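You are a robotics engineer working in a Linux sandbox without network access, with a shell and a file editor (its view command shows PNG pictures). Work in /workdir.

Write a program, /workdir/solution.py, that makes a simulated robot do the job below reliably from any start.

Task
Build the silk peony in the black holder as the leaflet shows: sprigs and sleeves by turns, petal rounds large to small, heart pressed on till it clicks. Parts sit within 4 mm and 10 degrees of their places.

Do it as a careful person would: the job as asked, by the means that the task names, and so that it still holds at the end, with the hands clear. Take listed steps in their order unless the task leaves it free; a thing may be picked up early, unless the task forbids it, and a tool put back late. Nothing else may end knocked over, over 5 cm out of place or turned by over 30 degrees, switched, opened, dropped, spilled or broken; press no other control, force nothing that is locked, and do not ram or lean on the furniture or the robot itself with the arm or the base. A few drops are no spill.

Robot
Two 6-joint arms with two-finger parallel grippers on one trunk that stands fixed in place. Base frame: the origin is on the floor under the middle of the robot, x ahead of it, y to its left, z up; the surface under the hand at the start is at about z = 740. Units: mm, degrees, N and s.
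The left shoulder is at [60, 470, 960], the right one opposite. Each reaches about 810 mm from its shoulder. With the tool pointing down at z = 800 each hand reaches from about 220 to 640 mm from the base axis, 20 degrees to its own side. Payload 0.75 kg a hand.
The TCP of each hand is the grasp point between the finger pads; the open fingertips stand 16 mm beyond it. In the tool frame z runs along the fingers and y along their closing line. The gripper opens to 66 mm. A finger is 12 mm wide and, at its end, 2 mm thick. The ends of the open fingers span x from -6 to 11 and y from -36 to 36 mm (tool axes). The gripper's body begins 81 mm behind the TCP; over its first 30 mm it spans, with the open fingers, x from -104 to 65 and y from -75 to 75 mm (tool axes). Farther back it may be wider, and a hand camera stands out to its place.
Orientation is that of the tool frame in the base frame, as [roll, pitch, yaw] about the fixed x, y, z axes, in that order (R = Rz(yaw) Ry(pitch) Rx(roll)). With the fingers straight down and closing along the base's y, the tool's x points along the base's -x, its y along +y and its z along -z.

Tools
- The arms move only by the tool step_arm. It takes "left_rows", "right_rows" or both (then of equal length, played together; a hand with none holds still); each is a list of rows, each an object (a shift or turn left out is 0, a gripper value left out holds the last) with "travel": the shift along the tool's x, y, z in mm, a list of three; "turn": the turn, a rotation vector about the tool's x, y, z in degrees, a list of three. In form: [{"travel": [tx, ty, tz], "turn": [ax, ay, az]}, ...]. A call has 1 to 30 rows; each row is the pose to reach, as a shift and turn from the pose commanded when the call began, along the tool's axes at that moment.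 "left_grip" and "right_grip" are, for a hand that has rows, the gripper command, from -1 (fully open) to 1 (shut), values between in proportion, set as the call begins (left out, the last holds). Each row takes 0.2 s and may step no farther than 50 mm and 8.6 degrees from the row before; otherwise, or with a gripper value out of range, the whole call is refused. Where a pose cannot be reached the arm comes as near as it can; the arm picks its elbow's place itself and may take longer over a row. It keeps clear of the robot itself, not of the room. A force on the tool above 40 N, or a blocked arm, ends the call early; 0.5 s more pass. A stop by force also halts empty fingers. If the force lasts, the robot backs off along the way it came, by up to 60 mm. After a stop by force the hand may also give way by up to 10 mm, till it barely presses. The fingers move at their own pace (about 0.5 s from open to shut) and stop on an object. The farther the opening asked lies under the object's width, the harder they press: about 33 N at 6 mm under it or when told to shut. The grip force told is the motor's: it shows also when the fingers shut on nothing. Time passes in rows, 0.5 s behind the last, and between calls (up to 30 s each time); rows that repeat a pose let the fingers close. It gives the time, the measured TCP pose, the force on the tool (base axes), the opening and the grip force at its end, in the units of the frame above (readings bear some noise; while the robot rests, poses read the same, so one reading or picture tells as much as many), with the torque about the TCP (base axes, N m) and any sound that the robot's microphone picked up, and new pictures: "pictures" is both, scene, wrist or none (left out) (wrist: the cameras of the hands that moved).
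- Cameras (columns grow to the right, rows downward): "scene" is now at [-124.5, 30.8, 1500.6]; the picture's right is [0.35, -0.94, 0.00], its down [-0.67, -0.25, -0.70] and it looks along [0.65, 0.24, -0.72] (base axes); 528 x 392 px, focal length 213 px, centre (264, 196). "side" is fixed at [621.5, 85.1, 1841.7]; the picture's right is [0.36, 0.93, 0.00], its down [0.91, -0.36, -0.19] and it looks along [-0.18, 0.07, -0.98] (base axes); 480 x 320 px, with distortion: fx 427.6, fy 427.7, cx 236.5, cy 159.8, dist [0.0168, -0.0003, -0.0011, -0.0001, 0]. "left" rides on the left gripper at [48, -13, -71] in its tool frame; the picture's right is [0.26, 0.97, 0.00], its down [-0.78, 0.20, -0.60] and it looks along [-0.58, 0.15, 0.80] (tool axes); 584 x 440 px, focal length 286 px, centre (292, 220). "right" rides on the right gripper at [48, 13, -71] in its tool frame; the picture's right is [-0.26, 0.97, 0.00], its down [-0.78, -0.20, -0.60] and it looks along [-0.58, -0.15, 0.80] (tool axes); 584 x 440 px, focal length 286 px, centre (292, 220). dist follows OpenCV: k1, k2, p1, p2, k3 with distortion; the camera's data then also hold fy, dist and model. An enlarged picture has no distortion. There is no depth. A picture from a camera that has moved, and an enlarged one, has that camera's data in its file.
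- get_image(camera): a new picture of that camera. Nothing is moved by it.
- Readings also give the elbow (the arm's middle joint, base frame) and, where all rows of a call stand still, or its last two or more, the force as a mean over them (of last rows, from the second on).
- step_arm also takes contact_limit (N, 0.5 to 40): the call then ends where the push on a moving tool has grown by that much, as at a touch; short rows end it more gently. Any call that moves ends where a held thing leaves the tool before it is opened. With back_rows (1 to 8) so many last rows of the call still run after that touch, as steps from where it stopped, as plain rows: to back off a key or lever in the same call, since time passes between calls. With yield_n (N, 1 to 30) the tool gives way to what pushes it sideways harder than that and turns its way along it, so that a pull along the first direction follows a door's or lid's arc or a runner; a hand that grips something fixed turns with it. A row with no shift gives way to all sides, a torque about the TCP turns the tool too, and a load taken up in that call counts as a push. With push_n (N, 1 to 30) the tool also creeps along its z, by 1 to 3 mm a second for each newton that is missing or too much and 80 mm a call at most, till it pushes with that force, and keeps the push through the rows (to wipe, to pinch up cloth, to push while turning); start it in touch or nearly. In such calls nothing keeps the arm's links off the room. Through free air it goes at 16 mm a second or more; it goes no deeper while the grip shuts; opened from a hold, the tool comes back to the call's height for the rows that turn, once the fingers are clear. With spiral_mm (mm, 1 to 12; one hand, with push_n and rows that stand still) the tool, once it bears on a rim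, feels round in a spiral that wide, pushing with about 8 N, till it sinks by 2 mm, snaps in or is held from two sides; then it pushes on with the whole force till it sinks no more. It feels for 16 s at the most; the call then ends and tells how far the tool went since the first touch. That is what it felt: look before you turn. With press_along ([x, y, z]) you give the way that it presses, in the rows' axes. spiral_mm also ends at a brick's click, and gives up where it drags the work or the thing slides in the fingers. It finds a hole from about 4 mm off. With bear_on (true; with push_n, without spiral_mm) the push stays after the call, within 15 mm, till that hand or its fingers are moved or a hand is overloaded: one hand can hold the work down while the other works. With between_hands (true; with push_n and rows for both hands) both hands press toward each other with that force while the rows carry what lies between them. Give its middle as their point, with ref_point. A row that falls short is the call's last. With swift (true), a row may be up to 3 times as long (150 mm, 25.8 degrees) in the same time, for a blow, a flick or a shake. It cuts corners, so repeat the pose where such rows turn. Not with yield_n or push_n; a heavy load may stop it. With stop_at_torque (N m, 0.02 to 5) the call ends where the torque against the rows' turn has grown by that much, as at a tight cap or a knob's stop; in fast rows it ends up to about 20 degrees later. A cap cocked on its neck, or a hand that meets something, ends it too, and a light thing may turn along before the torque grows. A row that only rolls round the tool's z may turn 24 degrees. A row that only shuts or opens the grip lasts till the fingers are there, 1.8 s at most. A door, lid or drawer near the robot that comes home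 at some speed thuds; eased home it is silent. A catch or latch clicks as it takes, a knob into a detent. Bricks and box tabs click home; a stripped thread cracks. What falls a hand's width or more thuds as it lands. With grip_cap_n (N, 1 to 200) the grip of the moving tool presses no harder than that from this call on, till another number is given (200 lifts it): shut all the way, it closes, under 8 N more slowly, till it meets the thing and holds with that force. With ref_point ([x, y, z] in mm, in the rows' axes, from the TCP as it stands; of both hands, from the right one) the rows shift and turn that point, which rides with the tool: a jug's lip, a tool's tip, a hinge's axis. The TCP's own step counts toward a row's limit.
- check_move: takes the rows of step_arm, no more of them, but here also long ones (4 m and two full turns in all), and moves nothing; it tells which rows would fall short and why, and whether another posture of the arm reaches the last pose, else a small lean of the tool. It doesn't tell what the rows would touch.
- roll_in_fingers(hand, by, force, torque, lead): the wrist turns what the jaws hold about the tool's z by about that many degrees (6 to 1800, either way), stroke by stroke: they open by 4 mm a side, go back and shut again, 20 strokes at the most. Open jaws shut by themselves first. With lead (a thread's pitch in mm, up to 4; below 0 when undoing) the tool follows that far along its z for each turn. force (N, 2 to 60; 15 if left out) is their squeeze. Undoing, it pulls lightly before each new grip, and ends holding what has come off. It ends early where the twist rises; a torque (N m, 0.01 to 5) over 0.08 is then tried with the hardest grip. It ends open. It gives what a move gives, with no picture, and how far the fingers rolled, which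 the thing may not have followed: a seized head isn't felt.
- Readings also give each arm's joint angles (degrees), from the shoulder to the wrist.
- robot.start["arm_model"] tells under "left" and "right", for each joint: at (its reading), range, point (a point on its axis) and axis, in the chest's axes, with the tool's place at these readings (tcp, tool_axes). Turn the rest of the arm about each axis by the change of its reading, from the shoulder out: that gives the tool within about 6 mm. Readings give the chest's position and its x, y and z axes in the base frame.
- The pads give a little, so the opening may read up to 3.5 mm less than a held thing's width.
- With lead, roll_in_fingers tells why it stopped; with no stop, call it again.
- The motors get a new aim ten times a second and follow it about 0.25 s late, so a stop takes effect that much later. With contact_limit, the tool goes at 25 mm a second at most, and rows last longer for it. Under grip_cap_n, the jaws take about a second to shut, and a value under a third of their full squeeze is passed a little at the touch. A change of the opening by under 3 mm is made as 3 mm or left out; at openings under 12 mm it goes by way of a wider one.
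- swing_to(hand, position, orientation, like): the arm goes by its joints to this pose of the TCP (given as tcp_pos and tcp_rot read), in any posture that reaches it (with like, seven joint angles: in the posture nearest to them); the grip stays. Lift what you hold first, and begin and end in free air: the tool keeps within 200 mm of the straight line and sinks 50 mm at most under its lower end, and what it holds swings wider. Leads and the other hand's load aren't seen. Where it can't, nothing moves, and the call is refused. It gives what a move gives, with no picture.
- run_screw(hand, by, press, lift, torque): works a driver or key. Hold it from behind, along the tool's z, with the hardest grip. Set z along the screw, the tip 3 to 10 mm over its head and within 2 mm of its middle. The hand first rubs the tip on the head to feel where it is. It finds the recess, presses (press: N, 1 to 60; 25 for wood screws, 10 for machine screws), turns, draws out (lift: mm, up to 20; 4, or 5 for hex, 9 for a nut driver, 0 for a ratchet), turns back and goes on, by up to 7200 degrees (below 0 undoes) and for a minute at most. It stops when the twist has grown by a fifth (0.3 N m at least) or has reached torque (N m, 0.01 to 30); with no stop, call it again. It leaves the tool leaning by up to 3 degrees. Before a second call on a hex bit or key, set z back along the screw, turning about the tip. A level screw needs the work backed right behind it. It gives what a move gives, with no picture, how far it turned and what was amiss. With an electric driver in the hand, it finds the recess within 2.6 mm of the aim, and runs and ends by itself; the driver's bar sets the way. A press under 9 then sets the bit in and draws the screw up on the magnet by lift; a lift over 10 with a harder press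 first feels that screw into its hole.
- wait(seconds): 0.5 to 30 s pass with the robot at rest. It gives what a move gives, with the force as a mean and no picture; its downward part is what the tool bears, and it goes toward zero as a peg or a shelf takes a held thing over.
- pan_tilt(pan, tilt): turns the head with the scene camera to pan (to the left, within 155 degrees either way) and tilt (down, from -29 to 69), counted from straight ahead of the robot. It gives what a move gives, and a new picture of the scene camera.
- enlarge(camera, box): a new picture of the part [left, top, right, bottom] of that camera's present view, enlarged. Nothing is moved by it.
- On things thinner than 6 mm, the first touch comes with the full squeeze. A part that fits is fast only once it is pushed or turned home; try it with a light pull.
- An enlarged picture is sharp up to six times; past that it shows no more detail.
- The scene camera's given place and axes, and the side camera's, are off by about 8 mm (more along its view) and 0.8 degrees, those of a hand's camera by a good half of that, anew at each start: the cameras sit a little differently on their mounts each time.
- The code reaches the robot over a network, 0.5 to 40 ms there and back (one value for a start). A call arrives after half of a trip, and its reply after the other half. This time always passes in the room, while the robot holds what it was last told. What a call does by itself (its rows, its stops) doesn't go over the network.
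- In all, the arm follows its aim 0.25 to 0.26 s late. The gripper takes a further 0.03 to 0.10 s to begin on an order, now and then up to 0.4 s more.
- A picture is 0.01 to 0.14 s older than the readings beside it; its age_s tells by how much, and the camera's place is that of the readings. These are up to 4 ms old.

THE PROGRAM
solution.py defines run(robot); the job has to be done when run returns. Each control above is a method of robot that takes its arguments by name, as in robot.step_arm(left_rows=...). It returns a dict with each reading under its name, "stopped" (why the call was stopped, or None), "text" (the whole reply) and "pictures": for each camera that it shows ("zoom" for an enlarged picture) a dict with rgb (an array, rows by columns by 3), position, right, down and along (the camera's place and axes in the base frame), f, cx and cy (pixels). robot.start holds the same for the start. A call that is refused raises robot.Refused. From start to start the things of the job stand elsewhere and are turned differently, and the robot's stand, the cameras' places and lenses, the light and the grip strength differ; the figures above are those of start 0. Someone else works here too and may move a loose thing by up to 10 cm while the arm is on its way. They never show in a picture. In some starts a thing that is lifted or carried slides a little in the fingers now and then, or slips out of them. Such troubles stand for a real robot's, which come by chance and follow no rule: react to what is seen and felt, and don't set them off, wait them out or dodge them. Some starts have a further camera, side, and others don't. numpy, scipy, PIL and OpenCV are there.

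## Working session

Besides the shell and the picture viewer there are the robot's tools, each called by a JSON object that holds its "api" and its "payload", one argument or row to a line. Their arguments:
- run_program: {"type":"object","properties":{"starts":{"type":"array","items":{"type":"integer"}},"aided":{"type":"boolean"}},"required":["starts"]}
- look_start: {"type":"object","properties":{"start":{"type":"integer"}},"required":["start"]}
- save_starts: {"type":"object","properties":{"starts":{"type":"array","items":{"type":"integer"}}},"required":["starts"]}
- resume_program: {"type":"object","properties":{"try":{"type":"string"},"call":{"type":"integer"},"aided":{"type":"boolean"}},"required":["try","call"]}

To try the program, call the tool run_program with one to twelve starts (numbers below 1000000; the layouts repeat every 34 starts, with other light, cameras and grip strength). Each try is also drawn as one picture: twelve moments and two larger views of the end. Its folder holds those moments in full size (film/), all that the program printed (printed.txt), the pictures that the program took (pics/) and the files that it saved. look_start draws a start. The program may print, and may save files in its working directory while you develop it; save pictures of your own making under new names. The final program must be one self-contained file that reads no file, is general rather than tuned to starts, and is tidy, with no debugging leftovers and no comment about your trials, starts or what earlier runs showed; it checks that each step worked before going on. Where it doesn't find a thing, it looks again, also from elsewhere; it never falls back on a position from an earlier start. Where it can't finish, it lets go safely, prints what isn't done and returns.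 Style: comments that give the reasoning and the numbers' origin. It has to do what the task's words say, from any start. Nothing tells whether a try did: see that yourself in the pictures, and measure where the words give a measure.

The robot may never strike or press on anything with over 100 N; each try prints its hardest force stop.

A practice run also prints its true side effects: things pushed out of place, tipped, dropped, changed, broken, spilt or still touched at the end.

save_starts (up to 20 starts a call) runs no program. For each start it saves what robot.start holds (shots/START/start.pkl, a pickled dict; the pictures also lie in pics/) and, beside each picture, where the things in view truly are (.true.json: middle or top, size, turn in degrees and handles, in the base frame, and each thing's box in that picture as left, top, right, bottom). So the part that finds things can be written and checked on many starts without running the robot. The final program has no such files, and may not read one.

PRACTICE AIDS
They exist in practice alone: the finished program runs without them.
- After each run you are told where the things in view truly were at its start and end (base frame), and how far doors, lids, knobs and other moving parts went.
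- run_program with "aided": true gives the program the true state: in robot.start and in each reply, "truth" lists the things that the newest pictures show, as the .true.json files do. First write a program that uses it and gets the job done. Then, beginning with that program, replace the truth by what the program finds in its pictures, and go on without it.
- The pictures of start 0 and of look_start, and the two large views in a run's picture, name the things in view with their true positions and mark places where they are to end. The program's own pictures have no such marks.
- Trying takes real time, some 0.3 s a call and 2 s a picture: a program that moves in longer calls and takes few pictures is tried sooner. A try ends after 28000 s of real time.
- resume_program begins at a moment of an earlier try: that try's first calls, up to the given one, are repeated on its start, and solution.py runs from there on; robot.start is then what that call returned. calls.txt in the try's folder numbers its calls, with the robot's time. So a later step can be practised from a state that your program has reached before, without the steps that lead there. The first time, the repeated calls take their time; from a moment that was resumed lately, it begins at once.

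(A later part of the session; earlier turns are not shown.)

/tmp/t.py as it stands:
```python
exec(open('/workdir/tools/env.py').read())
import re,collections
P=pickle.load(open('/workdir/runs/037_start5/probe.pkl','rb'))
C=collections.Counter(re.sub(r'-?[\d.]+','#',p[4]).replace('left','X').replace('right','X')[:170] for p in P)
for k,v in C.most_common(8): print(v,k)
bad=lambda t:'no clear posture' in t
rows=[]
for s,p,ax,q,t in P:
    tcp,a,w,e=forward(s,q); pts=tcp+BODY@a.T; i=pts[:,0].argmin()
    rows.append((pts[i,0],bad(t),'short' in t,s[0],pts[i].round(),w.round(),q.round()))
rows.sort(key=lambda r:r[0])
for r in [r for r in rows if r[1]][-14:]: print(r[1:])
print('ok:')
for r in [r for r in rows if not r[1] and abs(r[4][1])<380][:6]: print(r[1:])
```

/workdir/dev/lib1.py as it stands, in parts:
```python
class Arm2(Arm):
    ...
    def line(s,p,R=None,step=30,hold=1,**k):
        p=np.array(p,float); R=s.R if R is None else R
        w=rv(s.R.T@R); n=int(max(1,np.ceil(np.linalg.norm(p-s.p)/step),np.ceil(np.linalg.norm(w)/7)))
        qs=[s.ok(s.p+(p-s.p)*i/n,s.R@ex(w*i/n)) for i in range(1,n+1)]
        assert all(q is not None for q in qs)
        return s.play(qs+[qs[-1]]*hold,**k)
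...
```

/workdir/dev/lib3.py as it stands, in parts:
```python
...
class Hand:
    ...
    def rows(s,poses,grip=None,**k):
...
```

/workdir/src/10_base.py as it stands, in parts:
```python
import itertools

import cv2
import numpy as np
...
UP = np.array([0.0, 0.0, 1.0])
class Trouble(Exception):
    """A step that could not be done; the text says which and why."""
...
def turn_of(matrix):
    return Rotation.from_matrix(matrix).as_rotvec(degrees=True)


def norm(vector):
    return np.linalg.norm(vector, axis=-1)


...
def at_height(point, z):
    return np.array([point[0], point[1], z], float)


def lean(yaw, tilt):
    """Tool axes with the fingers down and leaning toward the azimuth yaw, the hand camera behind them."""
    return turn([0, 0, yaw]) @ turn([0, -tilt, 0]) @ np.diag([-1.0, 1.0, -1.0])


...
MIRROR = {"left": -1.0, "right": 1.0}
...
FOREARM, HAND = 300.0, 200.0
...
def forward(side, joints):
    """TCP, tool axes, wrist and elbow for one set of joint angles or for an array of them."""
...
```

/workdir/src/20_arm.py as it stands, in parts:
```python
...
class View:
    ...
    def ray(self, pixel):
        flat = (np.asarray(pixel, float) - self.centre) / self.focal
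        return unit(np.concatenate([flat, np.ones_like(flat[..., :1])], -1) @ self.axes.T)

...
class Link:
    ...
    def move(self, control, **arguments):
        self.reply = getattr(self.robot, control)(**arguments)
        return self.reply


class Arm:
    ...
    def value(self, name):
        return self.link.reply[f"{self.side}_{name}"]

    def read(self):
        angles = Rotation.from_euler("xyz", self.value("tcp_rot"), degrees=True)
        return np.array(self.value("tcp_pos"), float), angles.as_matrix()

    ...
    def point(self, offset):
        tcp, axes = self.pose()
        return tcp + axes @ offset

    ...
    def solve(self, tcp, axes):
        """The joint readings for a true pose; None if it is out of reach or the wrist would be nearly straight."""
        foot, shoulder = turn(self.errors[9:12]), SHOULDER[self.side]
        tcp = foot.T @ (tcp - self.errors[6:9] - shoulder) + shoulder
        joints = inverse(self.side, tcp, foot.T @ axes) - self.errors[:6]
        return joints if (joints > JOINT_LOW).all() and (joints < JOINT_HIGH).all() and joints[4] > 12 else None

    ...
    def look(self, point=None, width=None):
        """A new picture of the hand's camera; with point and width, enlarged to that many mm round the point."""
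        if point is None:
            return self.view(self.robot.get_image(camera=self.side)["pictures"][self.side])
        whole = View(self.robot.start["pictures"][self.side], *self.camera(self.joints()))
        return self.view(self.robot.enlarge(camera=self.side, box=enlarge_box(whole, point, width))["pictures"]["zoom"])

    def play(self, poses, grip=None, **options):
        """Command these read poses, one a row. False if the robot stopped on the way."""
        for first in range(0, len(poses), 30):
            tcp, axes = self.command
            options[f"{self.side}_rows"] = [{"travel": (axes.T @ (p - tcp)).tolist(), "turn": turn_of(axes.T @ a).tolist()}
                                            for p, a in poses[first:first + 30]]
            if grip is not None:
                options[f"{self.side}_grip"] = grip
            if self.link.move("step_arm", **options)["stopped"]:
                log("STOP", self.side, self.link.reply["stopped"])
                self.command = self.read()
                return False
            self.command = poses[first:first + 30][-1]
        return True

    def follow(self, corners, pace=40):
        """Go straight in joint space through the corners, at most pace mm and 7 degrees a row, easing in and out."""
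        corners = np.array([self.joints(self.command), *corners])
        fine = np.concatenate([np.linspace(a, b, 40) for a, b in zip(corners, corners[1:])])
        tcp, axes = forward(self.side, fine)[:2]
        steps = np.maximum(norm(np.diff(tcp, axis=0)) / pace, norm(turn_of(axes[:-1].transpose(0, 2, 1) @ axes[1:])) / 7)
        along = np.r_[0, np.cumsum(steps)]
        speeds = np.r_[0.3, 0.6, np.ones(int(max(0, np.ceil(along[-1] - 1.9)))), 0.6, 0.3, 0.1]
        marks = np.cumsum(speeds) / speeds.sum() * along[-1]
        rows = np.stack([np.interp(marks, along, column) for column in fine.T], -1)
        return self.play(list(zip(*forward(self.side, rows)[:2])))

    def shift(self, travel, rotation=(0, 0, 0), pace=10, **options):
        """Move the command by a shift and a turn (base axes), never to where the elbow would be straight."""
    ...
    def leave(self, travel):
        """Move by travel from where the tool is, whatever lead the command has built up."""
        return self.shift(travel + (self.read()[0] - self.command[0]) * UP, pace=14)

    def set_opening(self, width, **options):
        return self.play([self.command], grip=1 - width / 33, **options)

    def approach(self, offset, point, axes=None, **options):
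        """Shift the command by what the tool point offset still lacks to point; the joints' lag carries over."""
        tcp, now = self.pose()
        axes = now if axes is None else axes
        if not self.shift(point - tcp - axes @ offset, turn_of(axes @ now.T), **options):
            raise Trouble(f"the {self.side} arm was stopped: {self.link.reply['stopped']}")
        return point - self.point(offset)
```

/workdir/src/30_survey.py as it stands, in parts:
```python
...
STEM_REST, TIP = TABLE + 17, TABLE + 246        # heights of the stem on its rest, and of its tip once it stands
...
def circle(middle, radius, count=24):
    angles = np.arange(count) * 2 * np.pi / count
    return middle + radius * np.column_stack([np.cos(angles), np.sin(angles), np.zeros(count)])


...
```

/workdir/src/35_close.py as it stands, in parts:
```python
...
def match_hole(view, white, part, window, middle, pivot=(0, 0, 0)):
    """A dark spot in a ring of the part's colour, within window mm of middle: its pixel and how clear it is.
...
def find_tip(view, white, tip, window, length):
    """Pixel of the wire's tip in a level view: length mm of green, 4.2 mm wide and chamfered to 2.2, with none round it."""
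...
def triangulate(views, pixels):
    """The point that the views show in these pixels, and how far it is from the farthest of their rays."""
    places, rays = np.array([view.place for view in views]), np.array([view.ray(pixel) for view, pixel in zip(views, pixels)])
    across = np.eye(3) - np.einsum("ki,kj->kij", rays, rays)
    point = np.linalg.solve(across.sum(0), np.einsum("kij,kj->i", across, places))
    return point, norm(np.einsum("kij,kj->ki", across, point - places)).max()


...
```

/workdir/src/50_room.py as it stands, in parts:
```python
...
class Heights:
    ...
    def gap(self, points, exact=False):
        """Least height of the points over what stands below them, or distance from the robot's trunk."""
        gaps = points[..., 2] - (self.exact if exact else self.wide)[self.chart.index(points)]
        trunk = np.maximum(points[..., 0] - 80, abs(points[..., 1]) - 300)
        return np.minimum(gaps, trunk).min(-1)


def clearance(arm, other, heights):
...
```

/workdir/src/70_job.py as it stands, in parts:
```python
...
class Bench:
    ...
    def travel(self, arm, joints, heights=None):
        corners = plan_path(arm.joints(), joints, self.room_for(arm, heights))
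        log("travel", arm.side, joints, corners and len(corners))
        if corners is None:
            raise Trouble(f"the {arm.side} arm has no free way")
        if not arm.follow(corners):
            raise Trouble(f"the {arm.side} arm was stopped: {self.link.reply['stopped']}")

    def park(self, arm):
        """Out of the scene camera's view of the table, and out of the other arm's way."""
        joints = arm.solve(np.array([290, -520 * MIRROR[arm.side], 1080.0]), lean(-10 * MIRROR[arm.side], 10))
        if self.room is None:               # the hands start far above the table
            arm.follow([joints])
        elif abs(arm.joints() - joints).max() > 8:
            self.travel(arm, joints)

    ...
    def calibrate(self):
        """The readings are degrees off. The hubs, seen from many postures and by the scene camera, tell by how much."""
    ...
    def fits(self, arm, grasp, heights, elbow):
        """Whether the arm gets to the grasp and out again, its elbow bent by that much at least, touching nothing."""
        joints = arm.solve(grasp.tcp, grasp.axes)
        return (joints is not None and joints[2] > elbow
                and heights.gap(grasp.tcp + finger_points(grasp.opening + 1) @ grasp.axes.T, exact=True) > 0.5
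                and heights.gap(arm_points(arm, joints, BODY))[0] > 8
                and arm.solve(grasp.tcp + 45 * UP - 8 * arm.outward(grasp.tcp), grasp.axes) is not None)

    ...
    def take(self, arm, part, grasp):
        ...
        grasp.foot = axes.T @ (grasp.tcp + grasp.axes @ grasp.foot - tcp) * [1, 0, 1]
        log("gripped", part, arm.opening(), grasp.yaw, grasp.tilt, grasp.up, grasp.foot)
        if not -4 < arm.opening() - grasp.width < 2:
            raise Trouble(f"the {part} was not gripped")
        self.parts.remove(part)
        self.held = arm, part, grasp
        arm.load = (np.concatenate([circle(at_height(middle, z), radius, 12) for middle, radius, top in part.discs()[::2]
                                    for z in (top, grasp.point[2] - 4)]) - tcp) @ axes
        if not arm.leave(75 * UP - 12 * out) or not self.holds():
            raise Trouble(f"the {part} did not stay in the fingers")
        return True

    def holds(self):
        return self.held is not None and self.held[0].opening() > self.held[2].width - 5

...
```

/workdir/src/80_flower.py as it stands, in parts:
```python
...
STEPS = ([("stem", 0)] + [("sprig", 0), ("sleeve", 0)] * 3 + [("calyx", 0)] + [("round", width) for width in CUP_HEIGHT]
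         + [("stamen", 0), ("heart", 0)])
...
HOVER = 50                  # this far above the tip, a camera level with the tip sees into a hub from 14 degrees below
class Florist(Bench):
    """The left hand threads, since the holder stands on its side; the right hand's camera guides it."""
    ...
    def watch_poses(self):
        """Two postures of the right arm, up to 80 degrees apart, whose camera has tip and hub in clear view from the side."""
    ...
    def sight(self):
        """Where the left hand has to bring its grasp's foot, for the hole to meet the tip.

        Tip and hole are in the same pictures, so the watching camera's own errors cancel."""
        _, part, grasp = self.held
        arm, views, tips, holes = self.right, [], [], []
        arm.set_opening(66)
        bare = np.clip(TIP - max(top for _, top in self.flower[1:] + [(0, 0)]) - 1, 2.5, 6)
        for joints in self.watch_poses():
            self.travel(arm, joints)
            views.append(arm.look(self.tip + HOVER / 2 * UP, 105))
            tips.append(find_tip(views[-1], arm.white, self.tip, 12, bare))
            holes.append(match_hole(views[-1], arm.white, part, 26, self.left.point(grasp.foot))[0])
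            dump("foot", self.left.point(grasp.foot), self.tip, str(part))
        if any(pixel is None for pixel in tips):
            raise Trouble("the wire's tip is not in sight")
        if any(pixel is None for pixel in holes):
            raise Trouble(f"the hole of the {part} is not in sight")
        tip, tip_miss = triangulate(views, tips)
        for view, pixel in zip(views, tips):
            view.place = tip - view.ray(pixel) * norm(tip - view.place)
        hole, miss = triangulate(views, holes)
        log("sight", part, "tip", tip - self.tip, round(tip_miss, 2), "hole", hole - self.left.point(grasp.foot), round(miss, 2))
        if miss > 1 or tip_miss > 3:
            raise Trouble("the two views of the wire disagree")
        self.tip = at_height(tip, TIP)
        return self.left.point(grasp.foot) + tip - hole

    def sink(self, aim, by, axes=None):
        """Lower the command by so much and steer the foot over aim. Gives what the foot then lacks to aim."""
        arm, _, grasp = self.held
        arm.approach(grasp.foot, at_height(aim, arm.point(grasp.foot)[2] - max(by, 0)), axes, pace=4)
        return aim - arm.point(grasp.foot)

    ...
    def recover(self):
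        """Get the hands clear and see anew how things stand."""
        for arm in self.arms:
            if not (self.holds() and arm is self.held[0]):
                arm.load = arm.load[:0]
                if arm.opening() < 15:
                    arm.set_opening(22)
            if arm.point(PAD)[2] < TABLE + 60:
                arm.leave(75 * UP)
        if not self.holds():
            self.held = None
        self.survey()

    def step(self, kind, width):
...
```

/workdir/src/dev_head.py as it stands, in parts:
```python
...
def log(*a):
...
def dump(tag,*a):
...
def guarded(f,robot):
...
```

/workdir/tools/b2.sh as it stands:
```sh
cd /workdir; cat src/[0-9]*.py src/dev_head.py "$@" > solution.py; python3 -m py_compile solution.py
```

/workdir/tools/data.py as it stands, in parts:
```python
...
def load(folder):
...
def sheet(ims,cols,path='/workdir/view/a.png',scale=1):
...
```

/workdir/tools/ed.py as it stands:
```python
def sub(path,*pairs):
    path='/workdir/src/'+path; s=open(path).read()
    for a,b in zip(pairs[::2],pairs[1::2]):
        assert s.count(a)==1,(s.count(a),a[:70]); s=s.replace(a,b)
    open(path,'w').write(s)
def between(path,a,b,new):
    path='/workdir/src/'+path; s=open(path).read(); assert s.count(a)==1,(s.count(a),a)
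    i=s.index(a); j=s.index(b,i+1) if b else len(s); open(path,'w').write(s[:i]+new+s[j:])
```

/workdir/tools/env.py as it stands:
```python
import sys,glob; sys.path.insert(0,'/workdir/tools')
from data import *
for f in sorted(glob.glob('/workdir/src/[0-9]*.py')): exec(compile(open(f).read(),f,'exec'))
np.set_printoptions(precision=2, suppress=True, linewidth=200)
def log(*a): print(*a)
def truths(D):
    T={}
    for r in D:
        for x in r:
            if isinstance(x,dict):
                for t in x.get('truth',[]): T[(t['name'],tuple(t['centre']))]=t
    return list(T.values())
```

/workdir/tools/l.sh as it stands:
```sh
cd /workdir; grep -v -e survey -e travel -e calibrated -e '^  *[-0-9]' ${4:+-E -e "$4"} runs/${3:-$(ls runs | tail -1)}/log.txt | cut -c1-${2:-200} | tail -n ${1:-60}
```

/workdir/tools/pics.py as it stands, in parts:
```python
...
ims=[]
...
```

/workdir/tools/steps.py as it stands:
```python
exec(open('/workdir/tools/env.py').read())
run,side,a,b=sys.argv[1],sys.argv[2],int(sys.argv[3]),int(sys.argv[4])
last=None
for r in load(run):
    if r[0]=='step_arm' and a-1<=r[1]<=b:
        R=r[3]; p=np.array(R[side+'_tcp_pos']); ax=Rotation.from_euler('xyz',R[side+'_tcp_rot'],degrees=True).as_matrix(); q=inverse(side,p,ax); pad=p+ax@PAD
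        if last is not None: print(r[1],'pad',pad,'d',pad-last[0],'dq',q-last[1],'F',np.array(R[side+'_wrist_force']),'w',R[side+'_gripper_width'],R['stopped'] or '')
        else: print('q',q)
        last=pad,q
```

```bash
cd /workdir && cat >> /tmp/t.py <<'E'
print('----')
X=np.array([np.r_[(lambda tcp,a:(tcp+np.array([[65,0,-81],[65,0,-145],[48,0,-62],[-104,0,-112],[0,75,-112],[0,-75,-112],[0,0,-200]])@a.T)[:,0])(*forward(s,q)[:2])] for s,p,ax,q,t in P]); Y=np.array(["robot's body" in p[4] for p in P])
for k in range(7): print(k,'bad x max',np.sort(X[Y,k])[-3:].round(),'ok min',np.sort(X[~Y,k])[:3].round())
for s,p,ax,q,t in P:
    if 'joint' in t and 'no clear' in t: print(s[0],q.round(),re.findall(r'joint \d',t),end=';')
for T in (165,172,180): m=X[:,:3].min(1)<T; print(T,'missed',(Y&~m).sum(),'false',(~Y&m).sum(),'of',Y.sum(), X[Y&~m].round()[:8])
E
python3 /tmp/t.py | sed -n '/----/,$p'
```

```text
----
0 bad x max [303. 312. 340.] ok min [163. 168. 168.]
1 bad x max [285. 290. 322.] ok min [151. 152. 153.]
2 bad x max [295. 303. 330.] ok min [181. 183. 186.]
3 bad x max [301. 302. 307.] ok min [ 99. 104. 104.]
4 bad x max [312. 313. 313.] ok min [169. 169. 173.]
5 bad x max [310. 317. 321.] ok min [131. 132. 162.]
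6 bad x max [246. 247. 249.] ok min [140. 142. 160.]
l [ 54.  17. 141. -36.  18. -94.] ['joint 6'];l [ 56.  24. 127. -60.  14. -95.] ['joint 6'];l [  70.   35.   98.   -5.   41. -150.] ['joint 6'];l [  73.   35.  102.  -20.   38. -102.] ['joint 6'];l [  53.   16.  154. -145.   18.  -13.] ['joint 6'];l [  51.   17.  145. -135.   14.  -26.] ['joint 6'];r [ 65.  26. 118. -38.  32. -85.] ['joint 6'];r [  72.   47.   78.  -28.   47. -102.] ['joint 6'];r [ 77.  39.  97. -41.  41. -81.] ['joint 6'];r [  80.   41.   92.  -40.   32. -103.] ['joint 6'];r [  61.   31.  113.  -17.   19. -148.] ['joint 6'];r [ 75.  43.  86. -35.  47. -86.] ['joint 6'];r [  79.   37.   98.  -43.   29. -102.] ['joint 6'];165 missed 62 false 7 of 73 [[275. 277. 262. 155. 177. 282. 233.]
 [185. 191. 195. 307. 287. 181. 242.]
 [197. 196. 206. 282. 165. 294. 228.]
 [273. 277. 261. 162. 287. 176. 237.]
 [236. 237. 233. 211. 152. 301. 228.]
 [340. 322. 330. 177. 293. 251. 246.]
 [243. 242. 244. 252. 171. 321. 245.]
 [246. 222. 239.  94. 211. 149. 147.]]
172 missed 60 false 9 of 73 [[275. 277. 262. 155. 177. 282. 233.]
 [185. 191. 195. 307. 287. 181. 242.]
 [197. 196. 206. 282. 165. 294. 228.]
 [273. 277. 261. 162. 287. 176. 237.]
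 [236. 237. 233. 211. 152. 301. 228.]
 [340. 322. 330. 177. 293. 251. 246.]
 [243. 242. 244. 252. 171. 321. 245.]
 [246. 222. 239.  94. 211. 149. 147.]]
180 missed 56 false 11 of 73 [[275. 277. 262. 155. 177. 282. 233.]
 [185. 191. 195. 307. 287. 181. 242.]
 [197. 196. 206. 282. 165. 294. 228.]
 [273. 277. 261. 162. 287. 176. 237.]
 [236. 237. 233. 211. 152. 301. 228.]
 [340. 322. 330. 177. 293. 251. 246.]
 [243. 242. 244. 252. 171. 321. 245.]
 [246. 222. 239.  94. 211. 149. 147.]]
```

```bash
cd /workdir && cat > /tmp/t.py <<'E'
exec(open('/workdir/tools/env.py').read())
P=pickle.load(open('/workdir/runs/037_start5/probe.pkl','rb'))
I=np.full((420,1300,3),255,np.uint8)
for s,p,ax,q,t in P:
    tcp,a,w,e=forward(s,q); m=-MIRROR[s]
    c=(255,0,0) if "robot's body" in t else (0,0,255) if 'joint' in t else (0,160,0)
    cv2.circle(I,(int(200+w[1]*m*.9),int(420-(w[0]-120)*1.2)),3,c,-1)
    cv2.circle(I,(int(900+(q[2]-60)*3.6),int(420-(w[0]-120)*1.2)),3,c,-1)
for x in (150,200,250,300): cv2.line(I,(0,int(420-(x-120)*1.2)),(1300,int(420-(x-120)*1.2)),(200,200,200)); cv2.putText(I,str(x),(0,int(420-(x-120)*1.2)),0,.5,(0,0,0))
sheet([I],1)
E
python3 /tmp/t.py
```

```text
(no output)
```

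View /workdir/view/a.png

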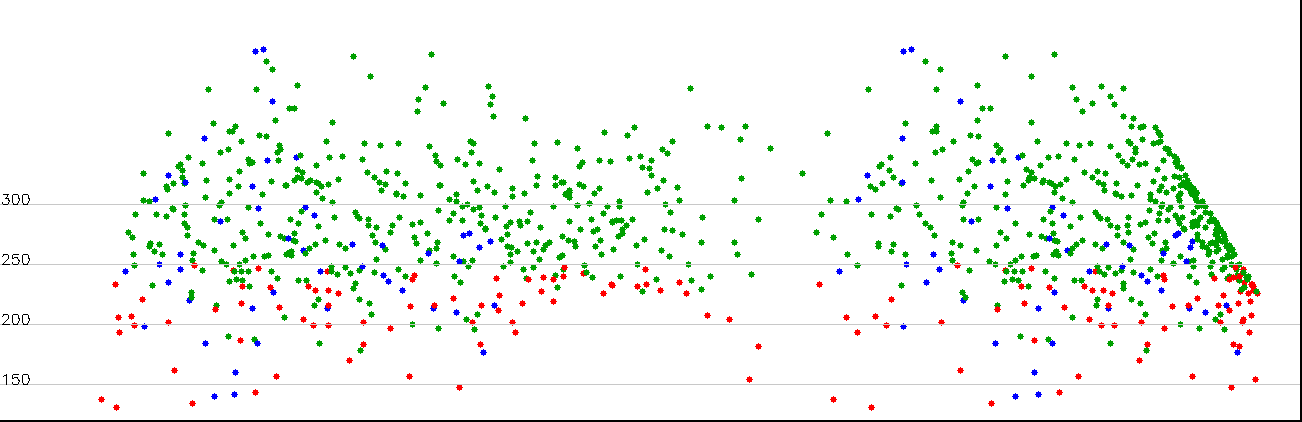

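```bash
cd /workdir && python3 tools/steps.py 035_start5 left 421 428 | cut -c1-70;python3 tools/steps.py 035_start5 left 440 447 | cut -c1-70; python3 tools/steps.py 035_start5 left 344 349 | cut -c1-70;  python3 tools/pics.py 035_start5 4 0.7 right 443-446,462-465 1.5
```

```text
q [ 50.38  33.89  47.62 -30.02  83.16  58.67]
421 pad [ 500.68  104.3  1047.11] d [0.1  2.86 8.59] dq [ 0.01 -1.32  
422 pad [ 499.86  105.71 1041.  ] d [-0.83  1.41 -6.11] dq [-0.05 -0.6
423 pad [ 499.76  105.71 1041.1 ] d [-0.1  0.   0.1] dq [ 0.01 -0.01  
424 pad [ 498.99  105.49 1041.91] d [-0.77 -0.22  0.81] dq [ 0.09 -0.2
426 pad [ 498.52  105.24 1043.72] d [-0.47 -0.25  1.81] dq [ 0.05 -0.2
428 pad [ 288.81  526.16 1060.12] d [-209.72  420.92   16.4 ] dq [-64.
q [ 50.63  32.22  48.42 -30.61  82.37  59.96]
440 pad [ 499.1   102.12 1038.91] d [ -0.19   0.31 -13.03] dq [-0.02 -
441 pad [ 499.1   102.15 1038.71] d [-0.    0.03 -0.2 ] dq [ 0.02  0.0
442 pad [ 499.57  102.76 1037.7 ] d [ 0.47  0.61 -1.01] dq [-0.11  0.0
444 pad [ 500.28  103.25 1034.92] d [ 0.71  0.49 -2.79] dq [-0.    0.1
445 pad [ 500.28  103.28 1034.52] d [-0.    0.03 -0.4 ] dq [ 0.02  0.0
447 pad [ 290.44  526.61 1060.72] d [-209.83  423.33   26.2 ] dq [-64.
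q [40.49 27.59 53.56 -1.5  75.35  0.28]
344 pad [ 497.61  103.54 1045.5 ] d [-0.2  0.1  0.1] dq [ 0.01 -0.06  
345 pad [ 497.14  103.63 1045.8 ] d [-0.48  0.08  0.3 ] dq [ 0.03 -0.2
347 pad [ 496.65  103.8  1046.71] d [-0.48  0.18  0.9 ] dq [ 0.   -0.2
349 pad [ 494.76  101.6  1031.69] d [ -1.89  -2.2  -15.02] dq [ 0.34 -
4
```

View /workdir/view/a.png

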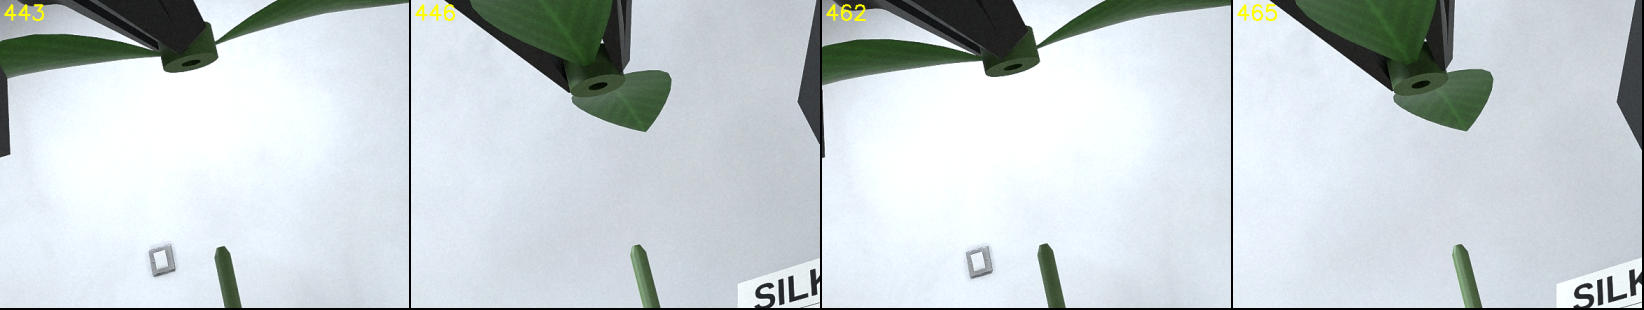

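```bash
cd /workdir && python3 - <<'E'
exec(open('/workdir/tools/ed.py').read())
sub('10_base.py','import itertools\n','import itertools\nimport re\n')
between('20_arm.py','    def play(','    def follow(','''    def play(self, poses, grip=None, **options):
        """Command these read poses, one a row."""
        for first in range(0, len(poses), 30):
            (tcp, axes), rows = self.command, poses[first:first + 30]
            options[f"{self.side}_rows"] = [{"travel": (axes.T @ (p - tcp)).tolist(), "turn": turn_of(axes.T @ a).tolist()} for p, a in rows]
            if grip is not None:
                options[f"{self.side}_grip"] = grip
            reply = self.link.move("step_arm", **options)
            short = re.search(r"out of reach[^:]*: row ([\\d, ]+)", reply["text"])
            if short: log("SHORT", len(rows), re.search(r"out of reach.*", reply["text"])[0])
            if reply["stopped"] or short and str(len(rows)) in re.findall(r"\\d+", short[1]):
                self.command = self.read()
                raise Trouble(f"the {self.side} arm stopped short: {reply['stopped'] or 'out of reach'}")
            self.command = rows[-1]

    def settle(self):
        """After a stop the commanded pose is known only roughly; a move to an absolute pose makes it exact again."""
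        tcp, axes = self.read()
        self.link.move("swing_to", hand=self.side, position=(tcp + 5 * UP).tolist(), orientation=self.value("tcp_rot"),
                       like=self.value("joint angles"))
        self.command = tcp + 5 * UP, axes

''')
s=open('src/20_arm.py').read()
s=s.replace('        return self.play(','        self.play(').replace('        return self.shift(','        self.shift(')
open('src/20_arm.py','w').write(s)
sub('20_arm.py','''        if not self.shift(point - tcp - axes @ offset, turn_of(axes @ now.T), **options):
            raise Trouble(f"the {self.side} arm was stopped: {self.link.reply['stopped']}")
''','''        self.shift(point - tcp - axes @ offset, turn_of(axes @ now.T), **options)
''')
sub('50_room.py','''        trunk = np.maximum(points[..., 0] - 80, abs(points[..., 1]) - 300)
        return np.minimum(gaps, trunk).min(-1)
''','''        trunk = np.maximum(points[..., 0] - 80, abs(points[..., 1]) - 300)
        beam = np.maximum(points[..., 0] - 140, points[..., 2] - 990)       # it carries the shoulders
        return np.min([gaps, trunk, beam], 0).min(-1)
''')
sub('70_job.py','''        if not arm.follow(corners):
            raise Trouble(f"the {arm.side} arm was stopped: {self.link.reply['stopped']}")
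''','''        arm.follow(corners)
''','''        return (joints is not None and joints[2] > elbow
''','''        return (joints is not None and joints[2] > elbow
                and (grasp.tcp - HAND * grasp.axes[:, 2])[0] > 258      # check_move refuses low wrists nearer than 250
''','''        if not arm.leave(75 * UP - 12 * out) or not self.holds():
''','''        arm.leave(75 * UP - 12 * out)
        if not self.holds():
''')
between('80_flower.py','        arm, views, tips, holes = ','    def sink(','''        arm, views, feet, tips, holes = self.right, [], [], [], []
        arm.set_opening(66)
        bare = np.clip(TIP - max(top for _, top in self.flower[1:] + [(0, 0)]) - 1, 2.5, 6)
        for joints in self.watch_poses():
            self.travel(arm, joints)
            views.append(arm.look(self.tip + HOVER / 2 * UP, 105))
            feet.append(self.left.point(grasp.foot))        # the waiting arm creeps by a millimetre or two
            tips.append(find_tip(views[-1], arm.white, self.tip, 12, bare))
            holes.append(match_hole(views[-1], arm.white, part, 26, feet[-1])[0])
            dump("foot", feet[-1], self.tip, str(part))
        if any(pixel is None for pixel in tips):
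            raise Trouble("the wire's tip is not in sight")
        if any(pixel is None for pixel in holes):
            raise Trouble(f"the hole of the {part} is not in sight")
        tip, tip_miss = triangulate(views, tips)
        for view, pixel, foot in zip(views, tips, feet):
            view.place = tip - view.ray(pixel) * norm(tip - view.place) - foot
        offset, miss = triangulate(views, holes)
        log("sight", part, "tip", tip - self.tip, round(tip_miss, 2), "hole", offset, round(miss, 2))
        if miss > 1 or tip_miss > 3:
            raise Trouble("the two views of the wire disagree")
        self.tip = at_height(tip, TIP)
        return tip - offset

''')
sub('80_flower.py','''                arm.leave(75 * UP)
        if not self.holds():''','''                arm.leave(75 * UP)
            arm.settle()
        if not self.holds():''')
E
cat > dev/f2.py <<'E'
def probe(B):
    rng=np.random.default_rng(1); out=[]; arm=B.right
    B.travel(arm,arm.solve(np.array([420,-150,1050.]),lean(50,60)))
    while len(out)<150:
        ax=lean(rng.uniform(0,125),rng.uniform(60,80)); w=np.array([rng.uniform(60,260),rng.uniform(-300,250),rng.uniform(1000,1130)]); p=w+200*ax[:,2]
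        q=arm.solve(p,ax)
        if q is None: continue
        tcp,a=arm.command
        out.append(('right',p,ax,q,B.robot.check_move(right_rows=[{'travel':(a.T@(p-tcp)).tolist(),'turn':turn_of(a.T@ax).tolist()}])['text']))
    pickle.dump(out,open('probe.pkl','wb'))
def main(robot):
    B=Florist(robot)
    B.calibrate()
    try:
        for kind,width in STEPS: B.step(kind,width)
    except Trouble as e: log('GAVE UP',e)
    for arm in B.arms: B.park(arm)
    log('DONE'); probe(B)
def run(robot): guarded(main,robot)
E
sh tools/b2.sh dev/f2.py
```

```text
(no output)
```

{"api": "run_program", "payload": {
  "starts": [5]
}}

```text
start 5: the program ran to its end; ended at 1332 s after 1019 calls; force stops 0; side effects: peony round4 is still touched; picture: runs/038_start5/film.png
truly, at the start (base frame, mm): stem holder middle [493.0, 100.0, 760.0], turned 69.0 degrees; flower stem middle [302.0, 209.0, 757.0], turned 179.0 degrees; leaf sprig middle [394.0, -190.0, 746.0], turned -90.0 degrees; stem sleeve middle [325.0, 62.0, 751.0], turned 164.0 degrees; leaf sprig middle [450.0, -192.0, 746.0], turned -94.0 degrees; stem sleeve middle [284.0, -46.0, 751.0], turned -44.0 degrees; leaf sprig middle [594.0, -199.0, 746.0], turned -70.0 degrees; stem sleeve middle [274.0, -251.0, 751.0], turned -12.0 degrees; calyx middle [419.0, -311.0, 746.0], turned -42.0 degrees; petal round middle [713.0, 428.0, 747.0], turned 82.0 degrees; petal round middle [428.0, 322.0, 751.0], turned -49.0 degrees; petal round middle [446.0, 511.0, 754.0], turned 47.0 degrees; petal round middle [590.0, 253.0, 754.0], turned -70.0 degrees; petal round middle [577.0, -48.0, 753.0], turned -75.0 degrees; petal round middle [399.0, -36.0, 752.0], turned -4.0 degrees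; petal round middle [471.0, -62.0, 750.0], turned 115.0 degrees
truly, at the end (base frame, mm): stem holder middle [493.0, 100.0, 760.0], turned 69.0 degrees; flower stem middle [493.0, 100.0, 868.0], turned -84.0 degrees; leaf sprig middle [493.0, 100.0, 818.0], turned -94.0 degrees; stem sleeve middle [493.0, 100.0, 832.0], turned 175.0 degrees; leaf sprig middle [493.0, 99.0, 849.0], turned 136.0 degrees; stem sleeve middle [493.0, 100.0, 863.0], turned -7.0 degrees; leaf sprig middle [493.0, 100.0, 879.0], turned -161.0 degrees; stem sleeve middle [493.0, 100.0, 893.0], turned -18.0 degrees; calyx middle [494.0, 99.0, 910.0], turned -44.0 degrees; petal round middle [493.0, 99.0, 923.0], turned 39.0 degrees; petal round middle [494.0, 99.0, 935.0], turned -42.0 degrees; petal round middle [494.0, 99.0, 945.0], turned 24.0 degrees; petal round middle [494.0, 99.0, 953.0], turned -94.0 degrees; petal round middle [286.0, 524.0, 1048.0], turned -14.0 degrees; petal round middle [291.0, 524.0, 1053.0], turned 32.0 degrees; petal round middle [377.0, 1.0, 750.0], turned 161.0 degrees
```

```bash
cd /workdir; sh tools/l.sh 300 130 038_start5 'enter|inspect|outline| in |watch' | grep -v '^  ' | sed -e 's/\] \[[-0-9. ]*\] \[[-0-9. ]*\]$/]/' -e 's/\(gripped.* [0-9]*\.[0-9] \)\(-*[0-9]*\)[.0-9]* /\1\2 /' | awk '$1>440' | tail -64
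```

```text
447 603s relocate sleeve right [358.  10. 762.] 91.26153041830771
463 624s down [-0.17  0.37  0.94]
464 625s gripped sleeve 9.6 91 18 [-0.32 -0.   -0.95] [ 5.82 -0.   24.98]
474 637s down [ 0.13 -0.59  0.42]
492 661s down [-0.48  0.84  3.12]
493 662s gripped sleeve 9.3 -42 24 [-0.41  0.   -0.91] [ 7.97  0.   22.53]
502 681s sight sleeve tip [-0.04  0.23  1.01] 0.42 hole [1.1  0.33 1.2 ] 0.33
511 690s above 3 [ 0.19 -0.32 -2.98]
524 703s led 85 [ 0.99  0.49 83.7 ]
527 706s relocate calyx right [358.  10. 752.] -6.4230651678848325
539 724s down [-2.53 -0.32 -2.53]
540 724s gripped calyx 11.5 -6 18 [-0.32  0.   -0.95] [11.79 -0.   24.86]
549 736s down [-0.08  0.3  -0.33]
567 760s down [-0.81  1.17 -1.23]
568 761s gripped calyx 11.8 -42 24 [-0.43 -0.   -0.9 ] [11.11  0.   23.01]
577 779s sight calyx tip [0.36 0.14 1.09] 0.82 hole [0.7  1.31 1.29] 0.33
586 788s above 3 [ 0.27 -0.19 -1.64]
598 800s led 78.5 [ 0.05  0.59 77.44]
617 826s down [-0.02 -0.76 -0.76]
618 827s gripped 122 mm petal round 12.5 -4 24 [-0.43  0.   -0.9 ] [ 6.26 -0.   19.82]
627 846s sight 122 mm petal round tip [-0.17 -0.31  1.31] 0.29 hole [0.26 1.26 1.77] 0.18
643 860s above 10 [0.09 0.01 1.39]
652 869s led 66.5 [ 0.74  0.46 65.89]
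669 892s down [-1.16 -0.25 -0.14]
670 892s gripped 112 mm petal round 12.2 -52 24 [-0.41  0.   -0.91] [ 7.92 -0.   18.2 ]
679 914s sight 112 mm petal round tip [-0.    0.49  1.13] 0.11 hole [ 3.58 -1.47  0.8 ] 0.04
690 923s above 5 [ 0.43  0.03 -2.52]
701 933s led 59.5 [-0.02  0.72 58.61]
720 958s down [-2.28 -0.02 -0.33]
721 959s gripped 98 mm petal round 11.8 -24 24 [-0.41  0.   -0.91] [ 7.98 -0.   18.24]
731 983s sight 98 mm petal round tip [-0.26 -0.25  1.22] 0.47 hole [ 2.79 -0.73  0.95] 0.19
744 993s above 7 [ 0.33 -0.1  -1.96]
754 1003s led 52.5 [-0.07  0.17 51.74]
773 1026s down [-1.52  0.28 -0.67]
774 1027s gripped 84 mm petal round 12.5 -22 24 [-0.42 -0.   -0.91] [ 7.48 -0.   19.05]
783 1046s sight 84 mm petal round tip [-0.14 -0.27  0.69] 0.82 hole [1.29 0.03 0.83] 0.26
793 1054s above 4 [-0.24  0.2  -1.79]
802 1062s led 45.5 [-0.44 -0.12 40.32]
805 1066s relocate 70 mm petal round right [330.  66. 747.] 38.965157804086125
819 1084s down [-0.08 -0.48 -0.2 ]
820 1084s gripped 70 mm petal round 11.8 38 24 [-0.41  0.   -0.91] [ 7.35 -0.   18.63]
829 1097s down [ 0.49 -0.04 -0.32]
847 1120s down [-1.98  1.92 -0.61]
848 1121s gripped 70 mm petal round 11.8 -56.24452636143469 24 [-0.42 -0.   -0.91] [ 9.2 -0  18. ]
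857 1142s sight 70 mm petal round tip [-0.27  0.02  0.59] 1.01 hole [ 2.95 -1.49  0.56] 0.28
867 1150s above 4 [ 0.28 -0.06 -2.91]
877 1158s led 38.5 [-0.75  0.33 34.78]
896 1182s down [ 1.01 -1.04  3.93]
897 1184s gripped 56 mm petal round 50.2 -41.83306425059991 24 [-0.41 -0.   -0.91] [ 5.2 -0  23.8]
906 1202s sight 56 mm petal round tip [-0.55 -0.13  0.44] 0.35 hole [ 1.06 -0.77  0.98] 0.18
923 1216s above 11 [ 0.42  0.05 -2.56]
931 1222s led 26.0 [-0.89  0.37 24.76]
934 1230s relocate 42 mm petal round right [372.  -4. 747.] 89.77865898940976
948 1248s down [ 0.39 -0.22  2.82]
949 1249s gripped 42 mm petal round 38.4 44 18 [-0.32 -0.   -0.95] [ 5.44 -0.   21.75]
959 1262s down [0.25 0.64 1.09]
967 1276s TROUBLE the 42 mm petal round is not where it was
984 1293s TROUBLE the 42 mm petal round is not where it was
1001 1310s TROUBLE the 42 mm petal round is not where it was
1018 1327s TROUBLE the 42 mm petal round is not where it was
1018 1327s GAVE UP the 42 mm petal round is not where it was
1019 1332s DONE
1019 1332s Traceback (most recent call last):
TypeError: unsupported operand type(s) for -: 'NoneType' and 'float'
```

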